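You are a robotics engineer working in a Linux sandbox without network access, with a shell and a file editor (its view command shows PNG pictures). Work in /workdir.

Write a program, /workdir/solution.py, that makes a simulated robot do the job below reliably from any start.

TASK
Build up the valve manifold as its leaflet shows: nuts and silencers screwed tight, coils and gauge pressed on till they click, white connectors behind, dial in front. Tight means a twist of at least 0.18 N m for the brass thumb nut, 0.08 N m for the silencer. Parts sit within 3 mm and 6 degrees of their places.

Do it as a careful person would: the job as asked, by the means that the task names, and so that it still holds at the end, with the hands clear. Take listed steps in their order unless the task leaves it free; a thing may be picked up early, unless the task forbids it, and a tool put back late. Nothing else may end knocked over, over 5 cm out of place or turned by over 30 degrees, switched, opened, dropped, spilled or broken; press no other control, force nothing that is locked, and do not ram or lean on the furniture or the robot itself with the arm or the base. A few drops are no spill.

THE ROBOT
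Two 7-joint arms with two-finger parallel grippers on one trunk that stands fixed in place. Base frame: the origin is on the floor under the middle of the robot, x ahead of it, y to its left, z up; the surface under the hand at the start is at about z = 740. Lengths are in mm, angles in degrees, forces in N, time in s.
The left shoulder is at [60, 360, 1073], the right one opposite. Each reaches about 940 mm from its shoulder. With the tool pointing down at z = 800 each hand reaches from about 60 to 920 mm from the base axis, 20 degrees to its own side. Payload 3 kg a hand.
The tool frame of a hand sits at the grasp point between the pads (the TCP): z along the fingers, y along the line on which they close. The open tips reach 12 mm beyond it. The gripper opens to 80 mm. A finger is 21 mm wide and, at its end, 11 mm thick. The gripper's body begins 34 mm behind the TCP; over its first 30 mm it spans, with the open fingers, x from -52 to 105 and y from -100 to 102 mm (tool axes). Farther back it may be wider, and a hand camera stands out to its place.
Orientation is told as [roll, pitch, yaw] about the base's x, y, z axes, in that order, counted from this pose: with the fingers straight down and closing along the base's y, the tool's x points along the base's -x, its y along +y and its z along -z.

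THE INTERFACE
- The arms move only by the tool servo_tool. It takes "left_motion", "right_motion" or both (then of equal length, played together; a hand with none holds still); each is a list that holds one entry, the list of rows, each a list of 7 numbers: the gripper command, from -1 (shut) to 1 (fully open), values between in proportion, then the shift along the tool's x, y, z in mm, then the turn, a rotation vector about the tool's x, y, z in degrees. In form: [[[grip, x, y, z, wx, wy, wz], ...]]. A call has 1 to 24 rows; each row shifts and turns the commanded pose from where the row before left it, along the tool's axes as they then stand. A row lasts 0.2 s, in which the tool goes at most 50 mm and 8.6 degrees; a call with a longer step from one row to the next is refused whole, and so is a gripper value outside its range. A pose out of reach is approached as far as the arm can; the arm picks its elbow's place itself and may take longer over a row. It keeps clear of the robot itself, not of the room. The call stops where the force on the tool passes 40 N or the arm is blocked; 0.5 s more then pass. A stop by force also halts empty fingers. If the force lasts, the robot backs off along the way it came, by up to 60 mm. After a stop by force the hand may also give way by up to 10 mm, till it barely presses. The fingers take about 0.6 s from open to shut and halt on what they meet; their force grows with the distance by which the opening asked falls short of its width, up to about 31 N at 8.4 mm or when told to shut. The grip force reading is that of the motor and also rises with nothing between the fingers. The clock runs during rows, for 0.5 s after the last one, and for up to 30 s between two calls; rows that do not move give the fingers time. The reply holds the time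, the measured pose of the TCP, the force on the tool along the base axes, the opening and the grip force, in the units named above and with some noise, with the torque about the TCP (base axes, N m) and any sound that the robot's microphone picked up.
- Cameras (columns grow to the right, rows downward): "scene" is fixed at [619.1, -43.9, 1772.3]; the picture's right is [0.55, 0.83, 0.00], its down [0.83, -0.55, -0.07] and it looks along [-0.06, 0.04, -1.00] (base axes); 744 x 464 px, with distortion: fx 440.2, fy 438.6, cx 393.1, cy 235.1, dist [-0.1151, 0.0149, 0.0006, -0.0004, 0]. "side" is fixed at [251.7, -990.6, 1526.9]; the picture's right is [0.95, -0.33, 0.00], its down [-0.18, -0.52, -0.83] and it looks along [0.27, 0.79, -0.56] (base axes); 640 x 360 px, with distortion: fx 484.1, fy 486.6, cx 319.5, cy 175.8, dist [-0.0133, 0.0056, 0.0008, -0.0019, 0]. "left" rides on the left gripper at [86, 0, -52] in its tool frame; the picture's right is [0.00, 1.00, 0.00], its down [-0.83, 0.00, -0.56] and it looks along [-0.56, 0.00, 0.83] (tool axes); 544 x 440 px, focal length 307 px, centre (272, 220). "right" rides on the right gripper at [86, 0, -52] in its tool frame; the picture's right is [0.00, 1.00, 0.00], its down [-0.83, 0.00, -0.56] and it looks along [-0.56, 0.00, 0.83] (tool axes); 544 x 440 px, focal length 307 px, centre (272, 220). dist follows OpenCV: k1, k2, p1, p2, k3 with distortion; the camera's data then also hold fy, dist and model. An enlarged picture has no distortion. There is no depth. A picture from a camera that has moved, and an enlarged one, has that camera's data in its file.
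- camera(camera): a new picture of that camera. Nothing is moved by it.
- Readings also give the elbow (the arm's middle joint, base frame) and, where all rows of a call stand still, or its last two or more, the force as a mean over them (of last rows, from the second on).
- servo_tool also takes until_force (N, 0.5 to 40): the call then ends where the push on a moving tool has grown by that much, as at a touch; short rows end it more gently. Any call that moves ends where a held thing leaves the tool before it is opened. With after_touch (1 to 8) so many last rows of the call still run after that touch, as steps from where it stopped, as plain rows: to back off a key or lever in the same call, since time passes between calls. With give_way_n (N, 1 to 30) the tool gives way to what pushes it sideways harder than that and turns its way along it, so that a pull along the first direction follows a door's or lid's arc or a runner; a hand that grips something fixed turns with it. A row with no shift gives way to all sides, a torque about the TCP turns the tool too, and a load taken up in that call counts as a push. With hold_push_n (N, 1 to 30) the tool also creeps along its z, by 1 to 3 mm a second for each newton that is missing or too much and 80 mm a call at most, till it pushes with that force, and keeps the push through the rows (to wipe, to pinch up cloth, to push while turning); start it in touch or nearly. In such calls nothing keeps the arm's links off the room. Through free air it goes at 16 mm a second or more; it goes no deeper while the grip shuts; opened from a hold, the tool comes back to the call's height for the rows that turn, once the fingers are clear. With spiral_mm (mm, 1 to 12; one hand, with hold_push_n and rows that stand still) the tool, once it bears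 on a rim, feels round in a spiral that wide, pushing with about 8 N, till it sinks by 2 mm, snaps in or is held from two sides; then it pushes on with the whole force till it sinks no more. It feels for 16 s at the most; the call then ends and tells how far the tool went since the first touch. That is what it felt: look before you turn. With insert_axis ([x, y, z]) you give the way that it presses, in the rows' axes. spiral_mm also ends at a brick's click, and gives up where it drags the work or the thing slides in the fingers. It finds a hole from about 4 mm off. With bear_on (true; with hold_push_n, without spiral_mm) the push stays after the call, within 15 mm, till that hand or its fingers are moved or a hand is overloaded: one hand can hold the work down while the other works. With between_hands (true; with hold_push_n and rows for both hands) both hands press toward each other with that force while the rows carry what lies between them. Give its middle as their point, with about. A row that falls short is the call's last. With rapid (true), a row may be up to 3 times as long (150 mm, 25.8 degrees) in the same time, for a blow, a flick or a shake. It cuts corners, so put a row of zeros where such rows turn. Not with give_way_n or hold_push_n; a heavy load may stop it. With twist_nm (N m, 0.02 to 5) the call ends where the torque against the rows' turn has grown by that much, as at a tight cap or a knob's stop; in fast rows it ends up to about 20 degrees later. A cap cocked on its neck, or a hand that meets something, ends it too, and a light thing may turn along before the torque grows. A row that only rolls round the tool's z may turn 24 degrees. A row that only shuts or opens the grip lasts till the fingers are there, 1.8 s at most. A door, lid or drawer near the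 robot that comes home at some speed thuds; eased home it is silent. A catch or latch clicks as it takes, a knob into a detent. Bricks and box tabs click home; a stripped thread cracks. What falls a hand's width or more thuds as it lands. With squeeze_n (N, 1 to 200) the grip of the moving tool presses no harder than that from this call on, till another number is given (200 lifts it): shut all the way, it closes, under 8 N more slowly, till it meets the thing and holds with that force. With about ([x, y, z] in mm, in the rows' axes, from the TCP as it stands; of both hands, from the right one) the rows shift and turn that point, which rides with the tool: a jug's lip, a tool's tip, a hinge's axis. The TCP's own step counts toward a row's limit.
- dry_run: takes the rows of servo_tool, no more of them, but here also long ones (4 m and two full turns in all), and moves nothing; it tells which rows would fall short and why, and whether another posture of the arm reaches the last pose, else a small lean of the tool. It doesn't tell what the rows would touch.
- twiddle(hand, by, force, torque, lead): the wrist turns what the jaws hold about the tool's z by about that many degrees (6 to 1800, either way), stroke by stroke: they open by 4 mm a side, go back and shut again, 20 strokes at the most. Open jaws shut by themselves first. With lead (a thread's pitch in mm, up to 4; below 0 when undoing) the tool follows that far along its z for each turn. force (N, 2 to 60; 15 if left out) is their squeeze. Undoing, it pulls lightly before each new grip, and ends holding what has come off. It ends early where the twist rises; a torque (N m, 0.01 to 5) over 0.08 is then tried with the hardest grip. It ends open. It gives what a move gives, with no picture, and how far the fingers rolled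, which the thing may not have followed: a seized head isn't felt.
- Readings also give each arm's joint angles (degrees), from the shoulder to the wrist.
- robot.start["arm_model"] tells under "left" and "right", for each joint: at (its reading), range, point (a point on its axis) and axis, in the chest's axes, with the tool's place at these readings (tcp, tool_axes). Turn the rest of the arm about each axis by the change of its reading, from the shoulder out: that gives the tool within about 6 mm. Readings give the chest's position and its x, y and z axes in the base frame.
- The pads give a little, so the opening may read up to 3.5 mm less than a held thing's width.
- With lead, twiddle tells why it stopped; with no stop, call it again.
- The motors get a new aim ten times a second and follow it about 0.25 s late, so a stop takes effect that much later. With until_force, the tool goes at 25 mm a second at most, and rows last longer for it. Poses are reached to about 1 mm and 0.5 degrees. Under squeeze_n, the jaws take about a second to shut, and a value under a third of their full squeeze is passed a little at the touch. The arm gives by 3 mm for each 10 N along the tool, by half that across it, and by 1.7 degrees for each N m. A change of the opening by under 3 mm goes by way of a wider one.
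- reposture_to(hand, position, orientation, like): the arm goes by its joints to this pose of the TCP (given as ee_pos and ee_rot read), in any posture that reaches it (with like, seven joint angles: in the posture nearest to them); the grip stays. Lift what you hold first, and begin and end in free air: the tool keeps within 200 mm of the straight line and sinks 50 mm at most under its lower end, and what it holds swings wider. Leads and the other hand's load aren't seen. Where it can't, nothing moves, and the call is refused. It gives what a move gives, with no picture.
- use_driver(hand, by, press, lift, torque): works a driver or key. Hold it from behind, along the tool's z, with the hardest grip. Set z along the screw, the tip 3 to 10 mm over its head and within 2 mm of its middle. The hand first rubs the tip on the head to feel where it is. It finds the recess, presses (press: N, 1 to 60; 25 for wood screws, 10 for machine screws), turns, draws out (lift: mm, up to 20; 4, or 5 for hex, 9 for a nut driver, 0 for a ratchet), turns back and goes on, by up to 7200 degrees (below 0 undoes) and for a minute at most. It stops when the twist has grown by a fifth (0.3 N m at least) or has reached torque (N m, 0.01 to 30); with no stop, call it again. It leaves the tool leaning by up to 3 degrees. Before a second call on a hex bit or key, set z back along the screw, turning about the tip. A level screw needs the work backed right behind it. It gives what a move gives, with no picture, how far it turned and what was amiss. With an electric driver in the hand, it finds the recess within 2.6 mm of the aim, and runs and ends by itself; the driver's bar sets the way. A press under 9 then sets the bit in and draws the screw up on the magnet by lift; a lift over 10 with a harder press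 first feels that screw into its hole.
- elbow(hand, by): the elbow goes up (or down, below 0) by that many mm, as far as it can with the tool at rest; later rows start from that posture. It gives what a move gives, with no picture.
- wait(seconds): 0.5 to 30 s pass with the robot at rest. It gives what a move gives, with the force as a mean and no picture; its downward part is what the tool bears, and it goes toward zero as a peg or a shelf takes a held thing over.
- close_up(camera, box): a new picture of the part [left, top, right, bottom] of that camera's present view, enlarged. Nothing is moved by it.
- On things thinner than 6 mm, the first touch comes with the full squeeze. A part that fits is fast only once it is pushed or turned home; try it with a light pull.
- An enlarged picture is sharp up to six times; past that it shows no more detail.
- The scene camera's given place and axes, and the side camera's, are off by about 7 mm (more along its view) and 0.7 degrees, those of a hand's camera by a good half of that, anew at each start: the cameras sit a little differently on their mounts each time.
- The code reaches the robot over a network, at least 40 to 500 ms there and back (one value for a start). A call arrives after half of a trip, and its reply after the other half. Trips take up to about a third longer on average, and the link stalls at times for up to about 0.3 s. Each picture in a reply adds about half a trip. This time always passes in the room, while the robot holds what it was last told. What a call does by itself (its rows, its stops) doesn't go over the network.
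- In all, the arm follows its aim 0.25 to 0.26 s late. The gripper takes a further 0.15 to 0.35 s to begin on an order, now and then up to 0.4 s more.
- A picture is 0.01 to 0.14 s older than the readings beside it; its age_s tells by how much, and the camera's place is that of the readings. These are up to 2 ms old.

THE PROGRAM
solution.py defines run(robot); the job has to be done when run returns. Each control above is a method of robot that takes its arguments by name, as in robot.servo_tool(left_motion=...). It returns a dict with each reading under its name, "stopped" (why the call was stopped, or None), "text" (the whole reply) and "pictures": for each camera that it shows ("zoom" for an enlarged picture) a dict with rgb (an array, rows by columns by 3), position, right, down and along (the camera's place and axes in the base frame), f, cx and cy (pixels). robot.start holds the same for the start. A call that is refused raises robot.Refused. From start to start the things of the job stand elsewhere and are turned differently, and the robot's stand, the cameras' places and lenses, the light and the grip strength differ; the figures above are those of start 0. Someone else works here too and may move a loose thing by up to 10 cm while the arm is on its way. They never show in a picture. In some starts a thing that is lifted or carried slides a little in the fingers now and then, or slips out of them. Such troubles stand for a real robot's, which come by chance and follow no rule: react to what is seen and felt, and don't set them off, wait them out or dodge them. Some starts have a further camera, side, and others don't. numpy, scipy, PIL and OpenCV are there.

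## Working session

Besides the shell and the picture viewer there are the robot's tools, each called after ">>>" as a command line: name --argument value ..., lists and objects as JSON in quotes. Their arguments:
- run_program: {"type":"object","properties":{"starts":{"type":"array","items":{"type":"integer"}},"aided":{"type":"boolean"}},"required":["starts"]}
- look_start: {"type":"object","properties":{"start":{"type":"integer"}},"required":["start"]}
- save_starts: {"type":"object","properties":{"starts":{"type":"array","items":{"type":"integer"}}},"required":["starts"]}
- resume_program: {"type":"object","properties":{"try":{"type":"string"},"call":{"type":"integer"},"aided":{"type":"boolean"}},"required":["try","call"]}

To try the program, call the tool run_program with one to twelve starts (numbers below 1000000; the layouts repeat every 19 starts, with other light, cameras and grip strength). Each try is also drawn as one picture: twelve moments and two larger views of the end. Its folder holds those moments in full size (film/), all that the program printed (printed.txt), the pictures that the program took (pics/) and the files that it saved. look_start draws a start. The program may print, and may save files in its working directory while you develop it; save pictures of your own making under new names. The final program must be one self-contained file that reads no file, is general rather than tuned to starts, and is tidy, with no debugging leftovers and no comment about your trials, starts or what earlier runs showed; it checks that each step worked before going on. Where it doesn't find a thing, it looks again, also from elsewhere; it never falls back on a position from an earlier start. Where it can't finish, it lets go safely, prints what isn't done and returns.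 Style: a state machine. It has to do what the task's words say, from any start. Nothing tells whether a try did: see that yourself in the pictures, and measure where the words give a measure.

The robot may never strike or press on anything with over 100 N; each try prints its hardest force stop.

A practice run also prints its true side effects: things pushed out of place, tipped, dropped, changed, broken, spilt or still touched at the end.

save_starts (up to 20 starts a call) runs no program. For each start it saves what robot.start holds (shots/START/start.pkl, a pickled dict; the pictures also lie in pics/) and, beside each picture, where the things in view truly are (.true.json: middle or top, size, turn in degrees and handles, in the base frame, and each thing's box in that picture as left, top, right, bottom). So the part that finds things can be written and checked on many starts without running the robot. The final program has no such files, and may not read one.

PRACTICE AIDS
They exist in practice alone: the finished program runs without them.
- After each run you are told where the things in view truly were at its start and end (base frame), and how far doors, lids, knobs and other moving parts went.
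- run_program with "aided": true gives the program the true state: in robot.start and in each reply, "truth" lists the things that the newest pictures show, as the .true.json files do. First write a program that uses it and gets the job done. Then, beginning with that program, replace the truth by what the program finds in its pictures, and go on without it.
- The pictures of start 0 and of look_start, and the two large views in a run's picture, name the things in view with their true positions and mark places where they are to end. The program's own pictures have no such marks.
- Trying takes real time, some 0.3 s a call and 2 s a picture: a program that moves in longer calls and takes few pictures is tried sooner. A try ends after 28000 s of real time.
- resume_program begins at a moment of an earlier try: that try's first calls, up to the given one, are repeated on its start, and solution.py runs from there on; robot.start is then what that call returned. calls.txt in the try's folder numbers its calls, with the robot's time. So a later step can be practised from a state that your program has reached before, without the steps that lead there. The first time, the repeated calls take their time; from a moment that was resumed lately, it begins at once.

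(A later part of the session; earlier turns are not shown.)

>>> run_program --starts '[112,113,114,115,116,117,118,119,120,121,122,123]'

```text
start 112: the program ran to its end; ended at 2242 s after 1147 calls; force stops 0; side effects: none; picture: runs/038_start112/film.png
truly, at the start (base frame, mm): valve gasket middle [680.0, -49.0, 741.0], turned 97.0 degrees; valve gasket middle [688.0, 93.0, 741.0], turned -21.0 degrees; valve gasket middle [629.0, 152.0, 741.0], turned -136.0 degrees; valve gasket middle [769.0, 150.0, 753.0], turned 119.0 degrees; blue valve middle [765.0, -380.0, 761.0], turned -93.0 degrees; yellow valve middle [789.0, -333.0, 761.0], turned -75.0 degrees; red valve middle [777.0, -223.0, 761.0], turned -104.0 degrees; blanking block middle [558.0, 139.0, 752.0], turned 90.0 degrees; clamp bar middle [683.0, 70.0, 746.0], turned -75.0 degrees; solenoid coil middle [687.0, -174.0, 752.0], turned -73.0 degrees; solenoid coil middle [663.0, -286.0, 752.0], turned 9.0 degrees; solenoid coil middle [667.0, -351.0, 752.0], turned -164.0 degrees; brass thumb nut middle [614.0, 90.0, 747.0], turned 13.0 degrees; silencer middle [788.0, -117.0, 773.0], turned 1.0 degrees; brass thumb nut middle [574.0, -330.0, 747.0], turned 112.0 degrees; silencer middle [789.0, -169.0, 773.0], turned 1.0 degrees
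truly, at the end (base frame, mm): valve gasket middle [610.0, -44.0, 773.0], turned 90.0 degrees; valve gasket middle [610.0, -151.0, 773.0], turned -90.0 degrees; valve gasket middle [611.0, -115.0, 773.0], turned 90.0 degrees; valve gasket middle [610.0, -79.0, 773.0], turned 90.0 degrees; blue valve middle [611.0, -44.0, 796.0], turned -90.0 degrees; yellow valve middle [609.0, -79.0, 796.0], turned -90.0 degrees; red valve middle [610.0, -151.0, 796.0], turned -90.0 degrees; blanking block middle [610.0, -116.0, 786.0], turned 90.0 degrees; clamp bar middle [595.0, -97.0, 802.0], turned 90.0 degrees; solenoid coil middle [628.0, -151.0, 810.0], turned -90.0 degrees; solenoid coil middle [627.0, -79.0, 811.0], turned -90.0 degrees; solenoid coil middle [629.0, -44.0, 811.0], turned -90.0 degrees; brass thumb nut middle [594.0, -12.0, 814.0], turned 43.0 degrees; silencer middle [622.0, -268.0, 785.0], turned 43.0 degrees; brass thumb nut middle [594.0, -184.0, 813.0], turned -28.0 degrees; silencer middle [622.0, -222.0, 785.0], turned -39.0 degrees
the nut is tight, with a twist of up to 0.30 N m
the nut is tight, with a twist of up to 0.30 N m
the coil has clicked home
the coil has clicked home
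the coil has clicked home
the gauge has clicked home
the silencer is tight, with a twist of up to 0.27 N m
the silencer is tight, with a twist of up to 0.23 N m
the manifold is built up

start 113: the program ran to its end; ended at 2214 s after 998 calls; force stops 0; side effects: none; picture: runs/038_start113/film.png
truly, at the start (base frame, mm): valve gasket middle [743.0, 272.0, 741.0], turned -52.0 degrees; valve gasket middle [812.0, 100.0, 753.0], turned -177.0 degrees; valve gasket middle [708.0, 132.0, 748.0], turned 75.0 degrees; valve gasket middle [602.0, 281.0, 741.0], turned 161.0 degrees; blue valve middle [795.0, -245.0, 761.0], turned -93.0 degrees; yellow valve middle [761.0, -191.0, 761.0], turned -91.0 degrees; red valve middle [785.0, -143.0, 761.0], turned -100.0 degrees; blanking block middle [554.0, 129.0, 752.0], turned 176.0 degrees; clamp bar middle [696.0, 128.0, 744.0], turned -89.0 degrees; solenoid coil middle [662.0, -115.0, 752.0], turned 23.0 degrees; solenoid coil middle [711.0, -89.0, 752.0], turned -99.0 degrees; solenoid coil middle [689.0, -173.0, 752.0], turned -114.0 degrees; brass thumb nut middle [639.0, 217.0, 747.0], turned 4.0 degrees; silencer middle [787.0, -32.0, 773.0], turned -1.0 degrees; brass thumb nut middle [630.0, -240.0, 747.0], turned 2.0 degrees; silencer middle [786.0, -84.0, 773.0], turned -1.0 degrees
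truly, at the end (base frame, mm): valve gasket middle [610.0, -16.0, 773.0], turned 90.0 degrees; valve gasket middle [610.0, -52.0, 773.0], turned 90.0 degrees; valve gasket middle [609.0, 57.0, 773.0], turned 90.0 degrees; valve gasket middle [610.0, 21.0, 773.0], turned 90.0 degrees; blue valve middle [611.0, 56.0, 796.0], turned -90.0 degrees; yellow valve middle [611.0, 21.0, 796.0], turned -90.0 degrees; red valve middle [611.0, -52.0, 796.0], turned -90.0 degrees; blanking block middle [610.0, -16.0, 786.0], turned 90.0 degrees; clamp bar middle [595.0, 2.0, 802.0], turned -90.0 degrees; solenoid coil middle [629.0, -52.0, 810.0], turned -90.0 degrees; solenoid coil middle [629.0, 56.0, 811.0], turned -90.0 degrees; solenoid coil middle [629.0, 21.0, 811.0], turned -90.0 degrees; brass thumb nut middle [594.0, -84.0, 813.0], turned -165.0 degrees; silencer middle [622.0, -168.0, 785.0], turned 8.0 degrees; brass thumb nut middle [594.0, 88.0, 814.0], turned 76.0 degrees; silencer middle [622.0, -122.0, 785.0], turned 50.0 degrees
grasp: the fingers met something on their way down
grasp: the fingers missed the nut
the nut is tight, with a twist of up to 0.32 N m
the nut is tight, with a twist of up to 0.37 N m
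the coil has clicked home
the coil has clicked home
the coil has clicked home
the gauge has clicked home
the silencer is tight, with a twist of up to 0.21 N m
the silencer is tight, with a twist of up to 0.34 N m
the manifold is built up

start 114: the program ran to its end; ended at 2044 s after 907 calls; force stops 0; side effects: none; picture: runs/038_start114/film.png
truly, at the start (base frame, mm): valve gasket middle [546.0, 146.0, 744.0], turned -58.0 degrees; valve gasket middle [698.0, 265.0, 741.0], turned 84.0 degrees; valve gasket middle [566.0, 214.0, 741.0], turned 75.0 degrees; valve gasket middle [704.0, 112.0, 749.0], turned 69.0 degrees; blue valve middle [799.0, -282.0, 761.0], turned -97.0 degrees; yellow valve middle [797.0, -227.0, 761.0], turned -69.0 degrees; red valve middle [765.0, -159.0, 761.0], turned -88.0 degrees; blanking block middle [557.0, -259.0, 752.0], turned -101.0 degrees; clamp bar middle [680.0, 23.0, 744.0], turned 75.0 degrees; solenoid coil middle [675.0, -149.0, 752.0], turned -84.0 degrees; solenoid coil middle [706.0, -211.0, 752.0], turned -71.0 degrees; solenoid coil middle [726.0, -256.0, 752.0], turned -103.0 degrees; brass thumb nut middle [640.0, 200.0, 747.0], turned -79.0 degrees; silencer middle [780.0, -45.0, 773.0], turned 0.0 degrees; brass thumb nut middle [647.0, -240.0, 747.0], turned 33.0 degrees; silencer middle [780.0, -97.0, 773.0], turned 0.0 degrees
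truly, at the end (base frame, mm): valve gasket middle [610.0, -52.0, 773.0], turned 90.0 degrees; valve gasket middle [610.0, -16.0, 773.0], turned -90.0 degrees; valve gasket middle [611.0, 21.0, 773.0], turned 90.0 degrees; valve gasket middle [610.0, 56.0, 773.0], turned -90.0 degrees; blue valve middle [609.0, 56.0, 796.0], turned -90.0 degrees; yellow valve middle [610.0, 21.0, 796.0], turned -90.0 degrees; red valve middle [610.0, -52.0, 796.0], turned -90.0 degrees; blanking block middle [611.0, -16.0, 786.0], turned -90.0 degrees; clamp bar middle [594.0, 1.0, 802.0], turned -89.0 degrees; solenoid coil middle [628.0, -52.0, 810.0], turned -90.0 degrees; solenoid coil middle [627.0, 56.0, 811.0], turned -90.0 degrees; solenoid coil middle [628.0, 21.0, 811.0], turned -90.0 degrees; brass thumb nut middle [594.0, 88.0, 814.0], turned -44.0 degrees; silencer middle [622.0, -168.0, 785.0], turned 33.0 degrees; brass thumb nut middle [594.0, -84.0, 813.0], turned -123.0 degrees; silencer middle [622.0, -122.0, 785.0], turned 53.0 degrees
the nut is tight, with a twist of up to 0.33 N m
the nut is tight, with a twist of up to 0.34 N m
the coil has clicked home
the coil has clicked home
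the coil has clicked home
the gauge has clicked home
the silencer is tight, with a twist of up to 0.17 N m
the silencer is tight, with a twist of up to 0.29 N m
the manifold is built up

start 115: the program ran to its end; ended at 2089 s after 1034 calls; force stops 0; side effects: none; picture: runs/038_start115/film.png
truly, at the start (base frame, mm): valve gasket middle [536.0, 88.0, 741.0], turned -37.0 degrees; valve gasket middle [715.0, 249.0, 741.0], turned 101.0 degrees; valve gasket middle [687.0, 160.0, 741.0], turned 45.0 degrees; valve gasket middle [703.0, -68.0, 749.0], turned -128.0 degrees; blue valve middle [786.0, -262.0, 761.0], turned -99.0 degrees; yellow valve middle [775.0, -210.0, 761.0], turned -86.0 degrees; red valve middle [775.0, -165.0, 761.0], turned -92.0 degrees; blanking block middle [541.0, -85.0, 752.0], turned -147.0 degrees; clamp bar middle [699.0, 17.0, 744.0], turned -92.0 degrees; solenoid coil middle [703.0, -146.0, 752.0], turned -85.0 degrees; solenoid coil middle [674.0, -199.0, 752.0], turned -96.0 degrees; solenoid coil middle [656.0, -260.0, 752.0], turned -77.0 degrees; brass thumb nut middle [570.0, 200.0, 747.0], turned 63.0 degrees; silencer middle [780.0, -45.0, 773.0], turned 0.0 degrees; brass thumb nut middle [605.0, -264.0, 747.0], turned -15.0 degrees; silencer middle [776.0, -134.0, 758.0], turned 67.0 degrees
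truly, at the end (base frame, mm): valve gasket middle [611.0, -52.0, 773.0], turned 90.0 degrees; valve gasket middle [610.0, 56.0, 773.0], turned 90.0 degrees; valve gasket middle [610.0, -16.0, 773.0], turned -90.0 degrees; valve gasket middle [610.0, 20.0, 773.0], turned -90.0 degrees; blue valve middle [611.0, 56.0, 796.0], turned -90.0 degrees; yellow valve middle [609.0, 20.0, 796.0], turned -90.0 degrees; red valve middle [610.0, -52.0, 796.0], turned -90.0 degrees; blanking block middle [611.0, -16.0, 786.0], turned -90.0 degrees; clamp bar middle [595.0, 3.0, 802.0], turned -90.0 degrees; solenoid coil middle [629.0, 56.0, 811.0], turned -90.0 degrees; solenoid coil middle [627.0, 20.0, 811.0], turned -90.0 degrees; solenoid coil middle [628.0, -52.0, 810.0], turned -90.0 degrees; brass thumb nut middle [594.0, -84.0, 813.0], turned -106.0 degrees; silencer middle [622.0, -122.0, 785.0], turned 71.0 degrees; brass thumb nut middle [594.0, 88.0, 814.0], turned 79.0 degrees; silencer middle [622.0, -168.0, 785.0], turned -87.0 degrees
carry: the part slipped out of the fingers
grasp: the fingers missed the nut
the nut is tight, with a twist of up to 0.34 N m
the nut is tight, with a twist of up to 0.38 N m
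the coil has clicked home
the coil has clicked home
the coil has clicked home
the gauge has clicked home
the silencer is tight, with a twist of up to 0.24 N m
approach: the silencer is not where it was expected
the silencer is tight, with a twist of up to 0.26 N m
the manifold is built up

start 116: the program ran to its end; ended at 2017 s after 938 calls; force stops 0; side effects: none; picture: runs/038_start116/film.png
truly, at the start (base frame, mm): valve gasket middle [669.0, -9.0, 741.0], turned -153.0 degrees; valve gasket middle [553.0, 36.0, 741.0], turned 8.0 degrees; valve gasket middle [693.0, 144.0, 746.0], turned 50.0 degrees; valve gasket middle [543.0, -144.0, 741.0], turned 10.0 degrees; blue valve middle [775.0, -282.0, 761.0], turned -2.0 degrees; yellow valve middle [783.0, -210.0, 761.0], turned 111.0 degrees; red valve middle [781.0, -156.0, 761.0], turned -89.0 degrees; blanking block middle [766.0, -351.0, 752.0], turned 62.0 degrees; clamp bar middle [719.0, 113.0, 744.0], turned 89.0 degrees; solenoid coil middle [677.0, -77.0, 752.0], turned -106.0 degrees; solenoid coil middle [688.0, -182.0, 752.0], turned -84.0 degrees; solenoid coil middle [721.0, -263.0, 752.0], turned 141.0 degrees; brass thumb nut middle [627.0, 242.0, 747.0], turned 83.0 degrees; silencer middle [780.0, -45.0, 773.0], turned 0.0 degrees; brass thumb nut middle [549.0, -233.0, 747.0], turned -6.0 degrees; silencer middle [780.0, -97.0, 773.0], turned 0.0 degrees
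truly, at the end (base frame, mm): valve gasket middle [611.0, -51.0, 773.0], turned 90.0 degrees; valve gasket middle [611.0, -15.0, 773.0], turned -90.0 degrees; valve gasket middle [611.0, 20.0, 773.0], turned -90.0 degrees; valve gasket middle [610.0, 56.0, 773.0], turned 90.0 degrees; blue valve middle [610.0, 56.0, 796.0], turned -90.0 degrees; yellow valve middle [611.0, 20.0, 796.0], turned -90.0 degrees; red valve middle [610.0, -52.0, 796.0], turned -90.0 degrees; blanking block middle [610.0, -16.0, 786.0], turned 90.0 degrees; clamp bar middle [595.0, 1.0, 802.0], turned 90.0 degrees; solenoid coil middle [628.0, -52.0, 810.0], turned -90.0 degrees; solenoid coil middle [628.0, 56.0, 811.0], turned -90.0 degrees; solenoid coil middle [629.0, 20.0, 811.0], turned -90.0 degrees; brass thumb nut middle [594.0, 88.0, 814.0], turned 110.0 degrees; silencer middle [622.0, -122.0, 785.0], turned 41.0 degrees; brass thumb nut middle [594.0, -84.0, 813.0], turned -144.0 degrees; silencer middle [622.0, -168.0, 785.0], turned 41.0 degrees
the nut is tight, with a twist of up to 0.37 N m
the nut is tight, with a twist of up to 0.32 N m
the coil has clicked home
the coil has clicked home
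the coil has clicked home
the gauge has clicked home
the silencer is tight, with a twist of up to 0.24 N m
the silencer is tight, with a twist of up to 0.32 N m
the manifold is built up

start 117: the program ran to its end; ended at 3183 s after 1650 calls; force stops 0; side effects: none; picture: runs/038_start117/film.png
truly, at the start (base frame, mm): valve gasket middle [721.0, 205.0, 748.0], turned 20.0 degrees; valve gasket middle [711.0, 49.0, 741.0], turned -38.0 degrees; valve gasket middle [543.0, -124.0, 741.0], turned 7.0 degrees; valve gasket middle [666.0, 80.0, 744.0], turned -151.0 degrees; blue valve middle [782.0, -268.0, 761.0], turned -61.0 degrees; yellow valve middle [785.0, -208.0, 761.0], turned -103.0 degrees; red valve middle [785.0, -156.0, 761.0], turned -90.0 degrees; blanking block middle [707.0, -32.0, 752.0], turned 20.0 degrees; clamp bar middle [709.0, 209.0, 744.0], turned 89.0 degrees; solenoid coil middle [671.0, -122.0, 752.0], turned 89.0 degrees; solenoid coil middle [714.0, -169.0, 752.0], turned -120.0 degrees; solenoid coil middle [691.0, -263.0, 752.0], turned -104.0 degrees; brass thumb nut middle [554.0, 82.0, 747.0], turned -23.0 degrees; silencer middle [780.0, -45.0, 773.0], turned 0.0 degrees; brass thumb nut middle [611.0, -264.0, 747.0], turned 28.0 degrees; silencer middle [780.0, -97.0, 773.0], turned 0.0 degrees
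truly, at the end (base frame, mm): valve gasket middle [610.0, -15.0, 773.0], turned -90.0 degrees; valve gasket middle [610.0, 20.0, 773.0], turned -90.0 degrees; valve gasket middle [611.0, 57.0, 773.0], turned 90.0 degrees; valve gasket middle [610.0, -51.0, 773.0], turned 90.0 degrees; blue valve middle [610.0, 56.0, 796.0], turned -90.0 degrees; yellow valve middle [610.0, 20.0, 796.0], turned -91.0 degrees; red valve middle [610.0, -52.0, 796.0], turned -90.0 degrees; blanking block middle [610.0, -15.0, 786.0], turned 90.0 degrees; clamp bar middle [595.0, 1.0, 802.0], turned 90.0 degrees; solenoid coil middle [628.0, 20.0, 811.0], turned -90.0 degrees; solenoid coil middle [628.0, 56.0, 811.0], turned -90.0 degrees; solenoid coil middle [628.0, -52.0, 810.0], turned -90.0 degrees; brass thumb nut middle [594.0, 88.0, 814.0], turned 142.0 degrees; silencer middle [622.0, -122.0, 785.0], turned -22.0 degrees; brass thumb nut middle [594.0, -84.0, 813.0], turned -14.0 degrees; silencer middle [622.0, -168.0, 785.0], turned 48.0 degrees
the nut is as tight as the fingers can make it, with a twist of about 0.25 N m
the nut is tight, with a twist of up to 0.26 N m
the coil has clicked home
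pull: the coil is upside down
the coil has clicked home
pull: the coil is upside down
the coil has clicked home
the gauge has clicked home
the silencer is tight, with a twist of up to 0.29 N m
the silencer is tight, with a twist of up to 0.21 N m
the manifold is built up

start 118: the program ran to its end; ended at 1980 s after 993 calls; force stops 0; side effects: none; picture: runs/038_start118/film.png
truly, at the start (base frame, mm): valve gasket middle [727.0, 92.0, 748.0], turned 104.0 degrees; valve gasket middle [746.0, 164.0, 743.0], turned 179.0 degrees; valve gasket middle [685.0, 267.0, 741.0], turned -134.0 degrees; valve gasket middle [759.0, 74.0, 750.0], turned -60.0 degrees; blue valve middle [769.0, -259.0, 761.0], turned -52.0 degrees; yellow valve middle [758.0, -207.0, 761.0], turned -89.0 degrees; red valve middle [699.0, -67.0, 761.0], turned -82.0 degrees; blanking block middle [561.0, -104.0, 752.0], turned 177.0 degrees; clamp bar middle [702.0, 105.0, 744.0], turned -92.0 degrees; solenoid coil middle [687.0, -120.0, 752.0], turned -140.0 degrees; solenoid coil middle [665.0, -170.0, 752.0], turned -92.0 degrees; solenoid coil middle [708.0, -270.0, 752.0], turned -93.0 degrees; brass thumb nut middle [552.0, 146.0, 747.0], turned 76.0 degrees; silencer middle [781.0, -53.0, 773.0], turned -2.0 degrees; brass thumb nut middle [630.0, -260.0, 747.0], turned -10.0 degrees; silencer middle [780.0, -105.0, 773.0], turned -2.0 degrees
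truly, at the end (base frame, mm): valve gasket middle [609.0, -16.0, 773.0], turned -90.0 degrees; valve gasket middle [611.0, 57.0, 773.0], turned 90.0 degrees; valve gasket middle [609.0, 21.0, 773.0], turned -90.0 degrees; valve gasket middle [610.0, -52.0, 773.0], turned -90.0 degrees; blue valve middle [610.0, 56.0, 796.0], turned -90.0 degrees; yellow valve middle [610.0, 20.0, 796.0], turned -90.0 degrees; red valve middle [611.0, -52.0, 796.0], turned -90.0 degrees; blanking block middle [609.0, -16.0, 786.0], turned 90.0 degrees; clamp bar middle [595.0, 2.0, 802.0], turned -90.0 degrees; solenoid coil middle [629.0, -52.0, 810.0], turned -90.0 degrees; solenoid coil middle [628.0, 56.0, 811.0], turned -90.0 degrees; solenoid coil middle [628.0, 20.0, 811.0], turned -90.0 degrees; brass thumb nut middle [594.0, 88.0, 814.0], turned 81.0 degrees; silencer middle [622.0, -122.0, 785.0], turned -26.0 degrees; brass thumb nut middle [594.0, -84.0, 813.0], turned -52.0 degrees; silencer middle [622.0, -168.0, 785.0], turned 37.0 degrees
the nut is tight, with a twist of up to 0.30 N m
the nut is tight, with a twist of up to 0.30 N m
the coil has clicked home
the coil has clicked home
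the coil has clicked home
the gauge has clicked home
the silencer is tight, with a twist of up to 0.20 N m
the silencer is tight, with a twist of up to 0.23 N m
the manifold is built up

start 119: the program ran to its end; ended at 2291 s after 1032 calls; force stops 0; side effects: none; picture: runs/038_start119/film.png
truly, at the start (base frame, mm): valve gasket middle [702.0, 48.0, 749.0], turned 83.0 degrees; valve gasket middle [630.0, 180.0, 741.0], turned -10.0 degrees; valve gasket middle [818.0, 33.0, 744.0], turned -171.0 degrees; valve gasket middle [719.0, 91.0, 745.0], turned -29.0 degrees; blue valve middle [802.0, -375.0, 761.0], turned -87.0 degrees; yellow valve middle [675.0, -185.0, 761.0], turned -91.0 degrees; red valve middle [779.0, -281.0, 761.0], turned 60.0 degrees; blanking block middle [683.0, -118.0, 752.0], turned 109.0 degrees; clamp bar middle [689.0, 84.0, 744.0], turned 96.0 degrees; solenoid coil middle [686.0, -249.0, 752.0], turned -82.0 degrees; solenoid coil middle [714.0, -294.0, 752.0], turned 106.0 degrees; solenoid coil middle [600.0, -326.0, 752.0], turned -69.0 degrees; brass thumb nut middle [627.0, 116.0, 747.0], turned 28.0 degrees; silencer middle [780.0, -145.0, 773.0], turned 0.0 degrees; brass thumb nut middle [651.0, -318.0, 748.0], turned 79.0 degrees; silencer middle [820.0, -232.0, 751.0], turned 163.0 degrees
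truly, at the end (base frame, mm): valve gasket middle [609.0, -115.0, 773.0], turned -90.0 degrees; valve gasket middle [609.0, -43.0, 773.0], turned -90.0 degrees; valve gasket middle [611.0, -151.0, 773.0], turned 90.0 degrees; valve gasket middle [610.0, -79.0, 773.0], turned 90.0 degrees; blue valve middle [610.0, -44.0, 796.0], turned -90.0 degrees; yellow valve middle [610.0, -79.0, 796.0], turned -90.0 degrees; red valve middle [609.0, -152.0, 796.0], turned -90.0 degrees; blanking block middle [611.0, -116.0, 786.0], turned -90.0 degrees; clamp bar middle [595.0, -98.0, 802.0], turned 90.0 degrees; solenoid coil middle [627.0, -152.0, 810.0], turned -90.0 degrees; solenoid coil middle [628.0, -44.0, 811.0], turned -90.0 degrees; solenoid coil middle [628.0, -80.0, 811.0], turned -90.0 degrees; brass thumb nut middle [594.0, -184.0, 813.0], turned -129.0 degrees; silencer middle [622.0, -222.0, 785.0], turned -23.0 degrees; brass thumb nut middle [594.0, -12.0, 814.0], turned 142.0 degrees; silencer middle [622.0, -268.0, 785.0], turned -30.0 degrees
grasp: the fingers missed the gasket
grasp: the fingers met something on their way down
the nut is tight, with a twist of up to 0.29 N m
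the nut is tight, with a twist of up to 0.29 N m
the coil has clicked home
the coil has clicked home
the coil has clicked home
the gauge has clicked home
grasp: the fingers met something on their way down
the silencer is tight, with a twist of up to 0.21 N m
the silencer is tight, with a twist of up to 0.23 N m
the manifold is built up

start 120: the program ran to its end; ended at 2447 s after 1017 calls; force stops 0; side effects: none; picture: runs/038_start120/film.png
truly, at the start (base frame, mm): valve gasket middle [729.0, 62.0, 748.0], turned -134.0 degrees; valve gasket middle [740.0, 184.0, 741.0], turned 71.0 degrees; valve gasket middle [589.0, -62.0, 741.0], turned 132.0 degrees; valve gasket middle [742.0, -107.0, 741.0], turned -166.0 degrees; blue valve middle [828.0, -318.0, 761.0], turned -89.0 degrees; yellow valve middle [831.0, -265.0, 761.0], turned -92.0 degrees; red valve middle [835.0, -206.0, 761.0], turned -90.0 degrees; blanking block middle [626.0, 229.0, 752.0], turned -83.0 degrees; clamp bar middle [746.0, 49.0, 744.0], turned 99.0 degrees; solenoid coil middle [756.0, -190.0, 752.0], turned -70.0 degrees; solenoid coil middle [747.0, -239.0, 752.0], turned 48.0 degrees; solenoid coil middle [737.0, -328.0, 752.0], turned -108.0 degrees; brass thumb nut middle [660.0, 177.0, 747.0], turned 27.0 degrees; silencer middle [830.0, -95.0, 773.0], turned 0.0 degrees; brass thumb nut middle [632.0, -305.0, 747.0], turned -172.0 degrees; silencer middle [830.0, -147.0, 773.0], turned 0.0 degrees
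truly, at the end (base frame, mm): valve gasket middle [661.0, -102.0, 773.0], turned -90.0 degrees; valve gasket middle [660.0, 6.0, 773.0], turned 90.0 degrees; valve gasket middle [660.0, -66.0, 773.0], turned 90.0 degrees; valve gasket middle [660.0, -29.0, 773.0], turned 90.0 degrees; blue valve middle [661.0, 6.0, 796.0], turned -90.0 degrees; yellow valve middle [660.0, -30.0, 796.0], turned -90.0 degrees; red valve middle [661.0, -102.0, 796.0], turned -90.0 degrees; blanking block middle [661.0, -66.0, 786.0], turned -90.0 degrees; clamp bar middle [645.0, -48.0, 802.0], turned 90.0 degrees; solenoid coil middle [679.0, 6.0, 811.0], turned -90.0 degrees; solenoid coil middle [679.0, -102.0, 810.0], turned -90.0 degrees; solenoid coil middle [678.0, -30.0, 811.0], turned -90.0 degrees; brass thumb nut middle [644.0, 38.0, 814.0], turned 26.0 degrees; silencer middle [672.0, -218.0, 785.0], turned 7.0 degrees; brass thumb nut middle [644.0, -134.0, 813.0], turned 131.0 degrees; silencer middle [672.0, -172.0, 785.0], turned 50.0 degrees
slide: the fingertips missed the gasket
approach: the gasket is not where it was expected
the nut is tight, with a twist of up to 0.34 N m
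the nut is tight, with a twist of up to 0.34 N m
the coil has clicked home
the coil has clicked home
the coil has clicked home
the gauge has clicked home
the silencer is tight, with a twist of up to 0.24 N m
the silencer is tight, with a twist of up to 0.29 N m
the manifold is built up

start 121: the program ran to its end; ended at 2284 s after 1040 calls; force stops 0; side effects: none; picture: runs/038_start121/film.png
truly, at the start (base frame, mm): valve gasket middle [731.0, -37.0, 744.0], turned 36.0 degrees; valve gasket middle [696.0, -142.0, 746.0], turned -124.0 degrees; valve gasket middle [698.0, 36.0, 746.0], turned -52.0 degrees; valve gasket middle [679.0, 132.0, 741.0], turned -97.0 degrees; blue valve middle [770.0, -370.0, 761.0], turned -46.0 degrees; yellow valve middle [765.0, -305.0, 761.0], turned -88.0 degrees; red valve middle [764.0, -260.0, 761.0], turned -85.0 degrees; blanking block middle [542.0, -181.0, 752.0], turned -52.0 degrees; clamp bar middle [666.0, -34.0, 744.0], turned -89.0 degrees; solenoid coil middle [688.0, -216.0, 752.0], turned -119.0 degrees; solenoid coil middle [698.0, -305.0, 752.0], turned -80.0 degrees; solenoid coil middle [687.0, -361.0, 752.0], turned -65.0 degrees; brass thumb nut middle [591.0, 78.0, 748.0], turned -54.0 degrees; silencer middle [780.0, -145.0, 773.0], turned 0.0 degrees; brass thumb nut middle [609.0, -373.0, 747.0], turned -18.0 degrees; silencer middle [780.0, -197.0, 773.0], turned 0.0 degrees
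truly, at the end (base frame, mm): valve gasket middle [610.0, -152.0, 773.0], turned 90.0 degrees; valve gasket middle [610.0, -115.0, 773.0], turned 90.0 degrees; valve gasket middle [610.0, -79.0, 773.0], turned -90.0 degrees; valve gasket middle [611.0, -43.0, 773.0], turned -90.0 degrees; blue valve middle [610.0, -44.0, 796.0], turned -90.0 degrees; yellow valve middle [610.0, -79.0, 796.0], turned -90.0 degrees; red valve middle [610.0, -151.0, 796.0], turned -90.0 degrees; blanking block middle [610.0, -116.0, 786.0], turned -90.0 degrees; clamp bar middle [595.0, -98.0, 802.0], turned -90.0 degrees; solenoid coil middle [628.0, -151.0, 810.0], turned -90.0 degrees; solenoid coil middle [628.0, -44.0, 811.0], turned -90.0 degrees; solenoid coil middle [628.0, -79.0, 811.0], turned -90.0 degrees; brass thumb nut middle [594.0, -12.0, 814.0], turned -26.0 degrees; silencer middle [622.0, -222.0, 785.0], turned -67.0 degrees; brass thumb nut middle [594.0, -184.0, 813.0], turned -66.0 degrees; silencer middle [622.0, -268.0, 785.0], turned 52.0 degrees
grasp: the fingers missed the gasket
approach: the bar is not where it was expected
the nut is tight, with a twist of up to 0.33 N m
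the nut is tight, with a twist of up to 0.34 N m
the coil has clicked home
the coil has clicked home
the coil has clicked home
the gauge has clicked home
carry: the silencer did not come along
the silencer is tight, with a twist of up to 0.20 N m
the silencer is tight, with a twist of up to 0.29 N m
the manifold is built up

start 122: the program ran to its end; ended at 2948 s after 1262 calls; force stops 1, the hardest at 40 N; side effects: none; picture: runs/038_start122/film.png
truly, at the start (base frame, mm): valve gasket middle [808.0, 227.0, 751.0], turned -29.0 degrees; valve gasket middle [698.0, 243.0, 741.0], turned 28.0 degrees; valve gasket middle [584.0, 288.0, 741.0], turned 175.0 degrees; valve gasket middle [696.0, 133.0, 749.0], turned -92.0 degrees; blue valve middle [768.0, -274.0, 761.0], turned 140.0 degrees; yellow valve middle [775.0, -209.0, 761.0], turned -90.0 degrees; red valve middle [771.0, -141.0, 761.0], turned -96.0 degrees; blanking block middle [691.0, -83.0, 752.0], turned 38.0 degrees; clamp bar middle [678.0, 58.0, 744.0], turned -97.0 degrees; solenoid coil middle [681.0, -152.0, 752.0], turned -84.0 degrees; solenoid coil middle [690.0, -199.0, 752.0], turned -68.0 degrees; solenoid coil middle [667.0, -263.0, 752.0], turned -101.0 degrees; brass thumb nut middle [570.0, 205.0, 747.0], turned 13.0 degrees; silencer middle [784.0, -39.0, 773.0], turned 1.0 degrees; brass thumb nut middle [571.0, -252.0, 747.0], turned -31.0 degrees; silencer middle [785.0, -91.0, 773.0], turned 1.0 degrees
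truly, at the end (base frame, mm): valve gasket middle [610.0, -52.0, 773.0], turned -90.0 degrees; valve gasket middle [609.0, 21.0, 773.0], turned 90.0 degrees; valve gasket middle [610.0, -17.0, 773.0], turned -90.0 degrees; valve gasket middle [610.0, 57.0, 773.0], turned -90.0 degrees; blue valve middle [610.0, 56.0, 796.0], turned -90.0 degrees; yellow valve middle [610.0, 20.0, 796.0], turned -90.0 degrees; red valve middle [611.0, -53.0, 796.0], turned -90.0 degrees; blanking block middle [610.0, -16.0, 786.0], turned 90.0 degrees; clamp bar middle [595.0, 1.0, 802.0], turned 90.0 degrees; solenoid coil middle [629.0, -53.0, 810.0], turned -90.0 degrees; solenoid coil middle [628.0, 56.0, 811.0], turned -90.0 degrees; solenoid coil middle [628.0, 20.0, 811.0], turned -90.0 degrees; brass thumb nut middle [594.0, 88.0, 814.0], turned 4.0 degrees; silencer middle [622.0, -168.0, 785.0], turned -21.0 degrees; brass thumb nut middle [594.0, -84.0, 813.0], turned -82.0 degrees; silencer middle [622.0, -122.0, 785.0], turned 38.0 degrees
grasp: the fingers missed the gasket
grasp: the fingers met something on their way down
grasp: the fingers met something on their way down
grasp: the fingers met something on their way down
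grasp: the fingers met something on their way down
slide: the fingers met something on their way down
carry: the part slipped out of the fingers
the nut is tight, with a twist of up to 0.30 N m
the nut is tight, with a twist of up to 0.34 N m
the coil has clicked home
the coil has clicked home
the coil has clicked home
line_up: the gauge can't be lined up
the gauge has clicked home
the silencer is tight, with a twist of up to 0.27 N m
the silencer is tight, with a twist of up to 0.27 N m
the manifold is built up

start 123: the program ran to its end; ended at 3502 s after 1302 calls; force stops 3, the hardest at 44 N; side effects: none; picture: runs/038_start123/film.png
truly, at the start (base frame, mm): valve gasket middle [582.0, 134.0, 741.0], turned -89.0 degrees; valve gasket middle [714.0, 21.0, 749.0], turned -53.0 degrees; valve gasket middle [549.0, -123.0, 741.0], turned -34.0 degrees; valve gasket middle [725.0, -145.0, 741.0], turned 15.0 degrees; blue valve middle [788.0, -379.0, 761.0], turned -94.0 degrees; yellow valve middle [763.0, -318.0, 761.0], turned -105.0 degrees; red valve middle [795.0, -218.0, 761.0], turned -101.0 degrees; blanking block middle [673.0, 148.0, 752.0], turned 10.0 degrees; clamp bar middle [693.0, -52.0, 744.0], turned -97.0 degrees; solenoid coil middle [693.0, -219.0, 752.0], turned -103.0 degrees; solenoid coil middle [697.0, -298.0, 752.0], turned -101.0 degrees; solenoid coil middle [780.0, -266.0, 752.0], turned -68.0 degrees; brass thumb nut middle [719.0, 85.0, 747.0], turned -13.0 degrees; silencer middle [793.0, -115.0, 773.0], turned 0.0 degrees; brass thumb nut middle [642.0, -329.0, 747.0], turned 135.0 degrees; silencer middle [793.0, -167.0, 773.0], turned 0.0 degrees
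truly, at the end (base frame, mm): valve gasket middle [609.0, -44.0, 773.0], turned -90.0 degrees; valve gasket middle [609.0, -116.0, 773.0], turned -90.0 degrees; valve gasket middle [610.0, -152.0, 773.0], turned -90.0 degrees; valve gasket middle [611.0, -80.0, 773.0], turned 89.0 degrees; blue valve middle [610.0, -44.0, 796.0], turned -90.0 degrees; yellow valve middle [610.0, -79.0, 796.0], turned -90.0 degrees; red valve middle [609.0, -152.0, 796.0], turned -90.0 degrees; blanking block middle [610.0, -116.0, 786.0], turned -90.0 degrees; clamp bar middle [595.0, -99.0, 802.0], turned -90.0 degrees; solenoid coil middle [627.0, -152.0, 810.0], turned -90.0 degrees; solenoid coil middle [628.0, -79.0, 811.0], turned -90.0 degrees; solenoid coil middle [628.0, -44.0, 811.0], turned -90.0 degrees; brass thumb nut middle [594.0, -184.0, 813.0], turned -174.0 degrees; silencer middle [622.0, -222.0, 785.0], turned -14.0 degrees; brass thumb nut middle [594.0, -12.0, 814.0], turned 18.0 degrees; silencer middle [622.0, -268.0, 785.0], turned 48.0 degrees
approach: the gasket is not where it was expected
grasp: the fingers missed the block
carry: the part slipped out of the fingers
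grasp: the right hand did not get to [ 579. -484.  796.]
grasp: the right hand did not get to [ 553. -505.  796.]
grasp: the right hand did not get to [ 553. -520.  796.]
grasp: the right hand did not get to [ 564. -488.  796.]
approach: the nut is not where it was expected
grasp: the right hand did not get to [ 583. -542.  796.]
grasp: the fingers met something on their way down
carry: the part slipped out of the fingers
the nut is tight, with a twist of up to 0.28 N m
the nut is tight, with a twist of up to 0.31 N m
the coil has clicked home
the coil has clicked home
the coil has clicked home
the gauge has clicked home
the silencer is tight, with a twist of up to 0.29 N m
the silencer is tight, with a twist of up to 0.26 N m
the manifold is built up
```

```bash
cd /workdir; md5sum solution.py; ls runs/038_start112 runs/038_start112/film; ls runs/038_start112/pics | tail -8; ls runs | grep 038
```

```text
f0a38f53b97245f246a6274f65e0d661  solution.py
runs/038_start112:
calls.txt
film
film.png
pics
printed.txt
solution.py

runs/038_start112/film:
00_0s.png
01_63s.png
02_99s.png
03_218s.png
04_346s.png
05_539s.png
06_747s.png
07_1027s.png
08_1270s.png
09_1561s.png
10_1825s.png
11_2242s.png
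973_zoom.json
973_zoom.png
989_zoom.json
989_zoom.png
997_zoom.json
997_zoom.png
999_zoom.json
999_zoom.png
038_start112
038_start113
038_start114
038_start115
038_start116
038_start117
038_start118
038_start119
038_start120
038_start121
038_start122
038_start123
```

View /workdir/runs/038_start123/film.png

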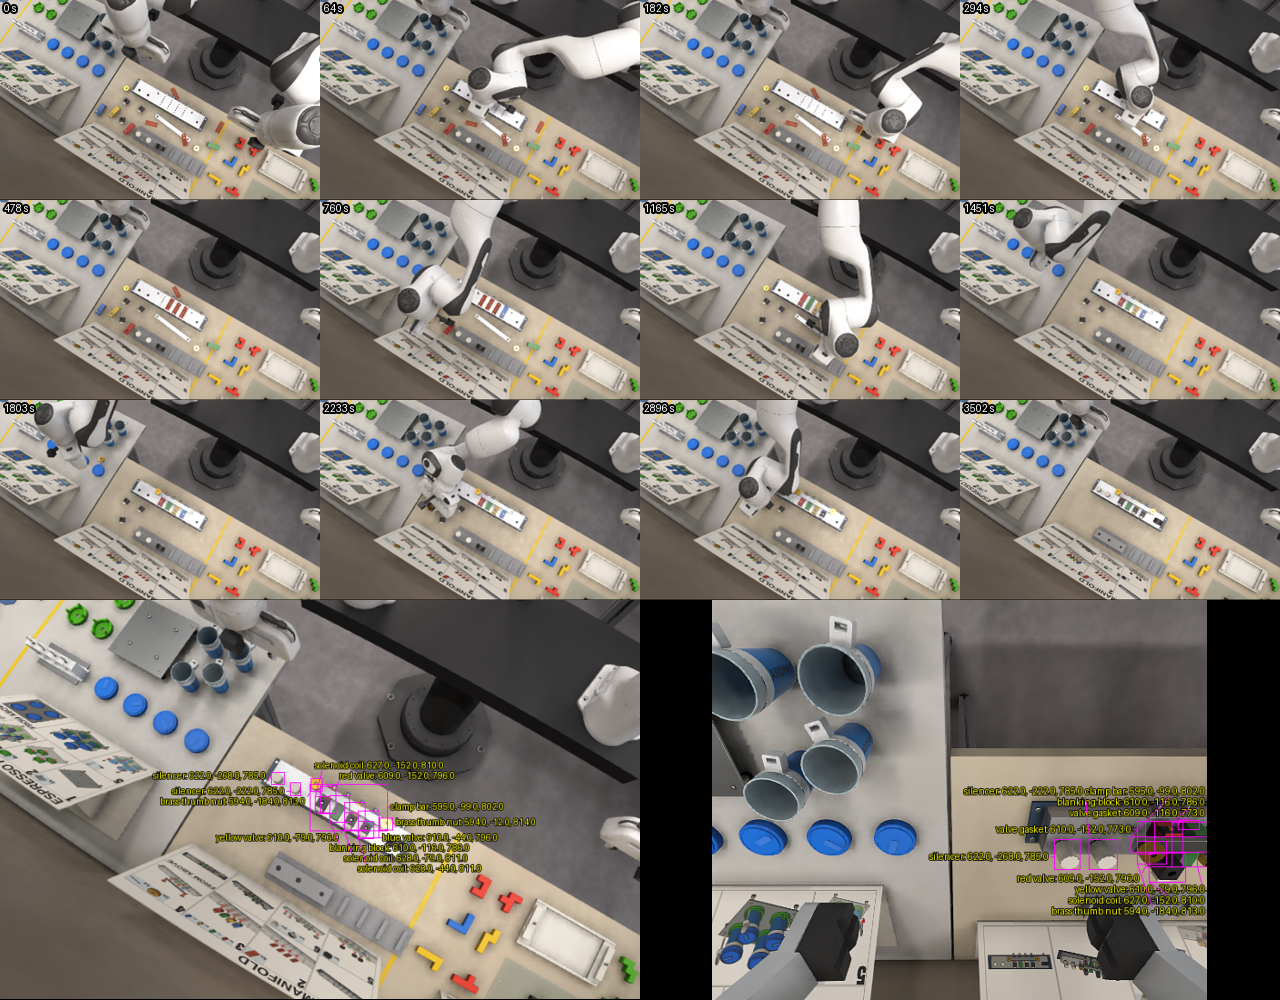

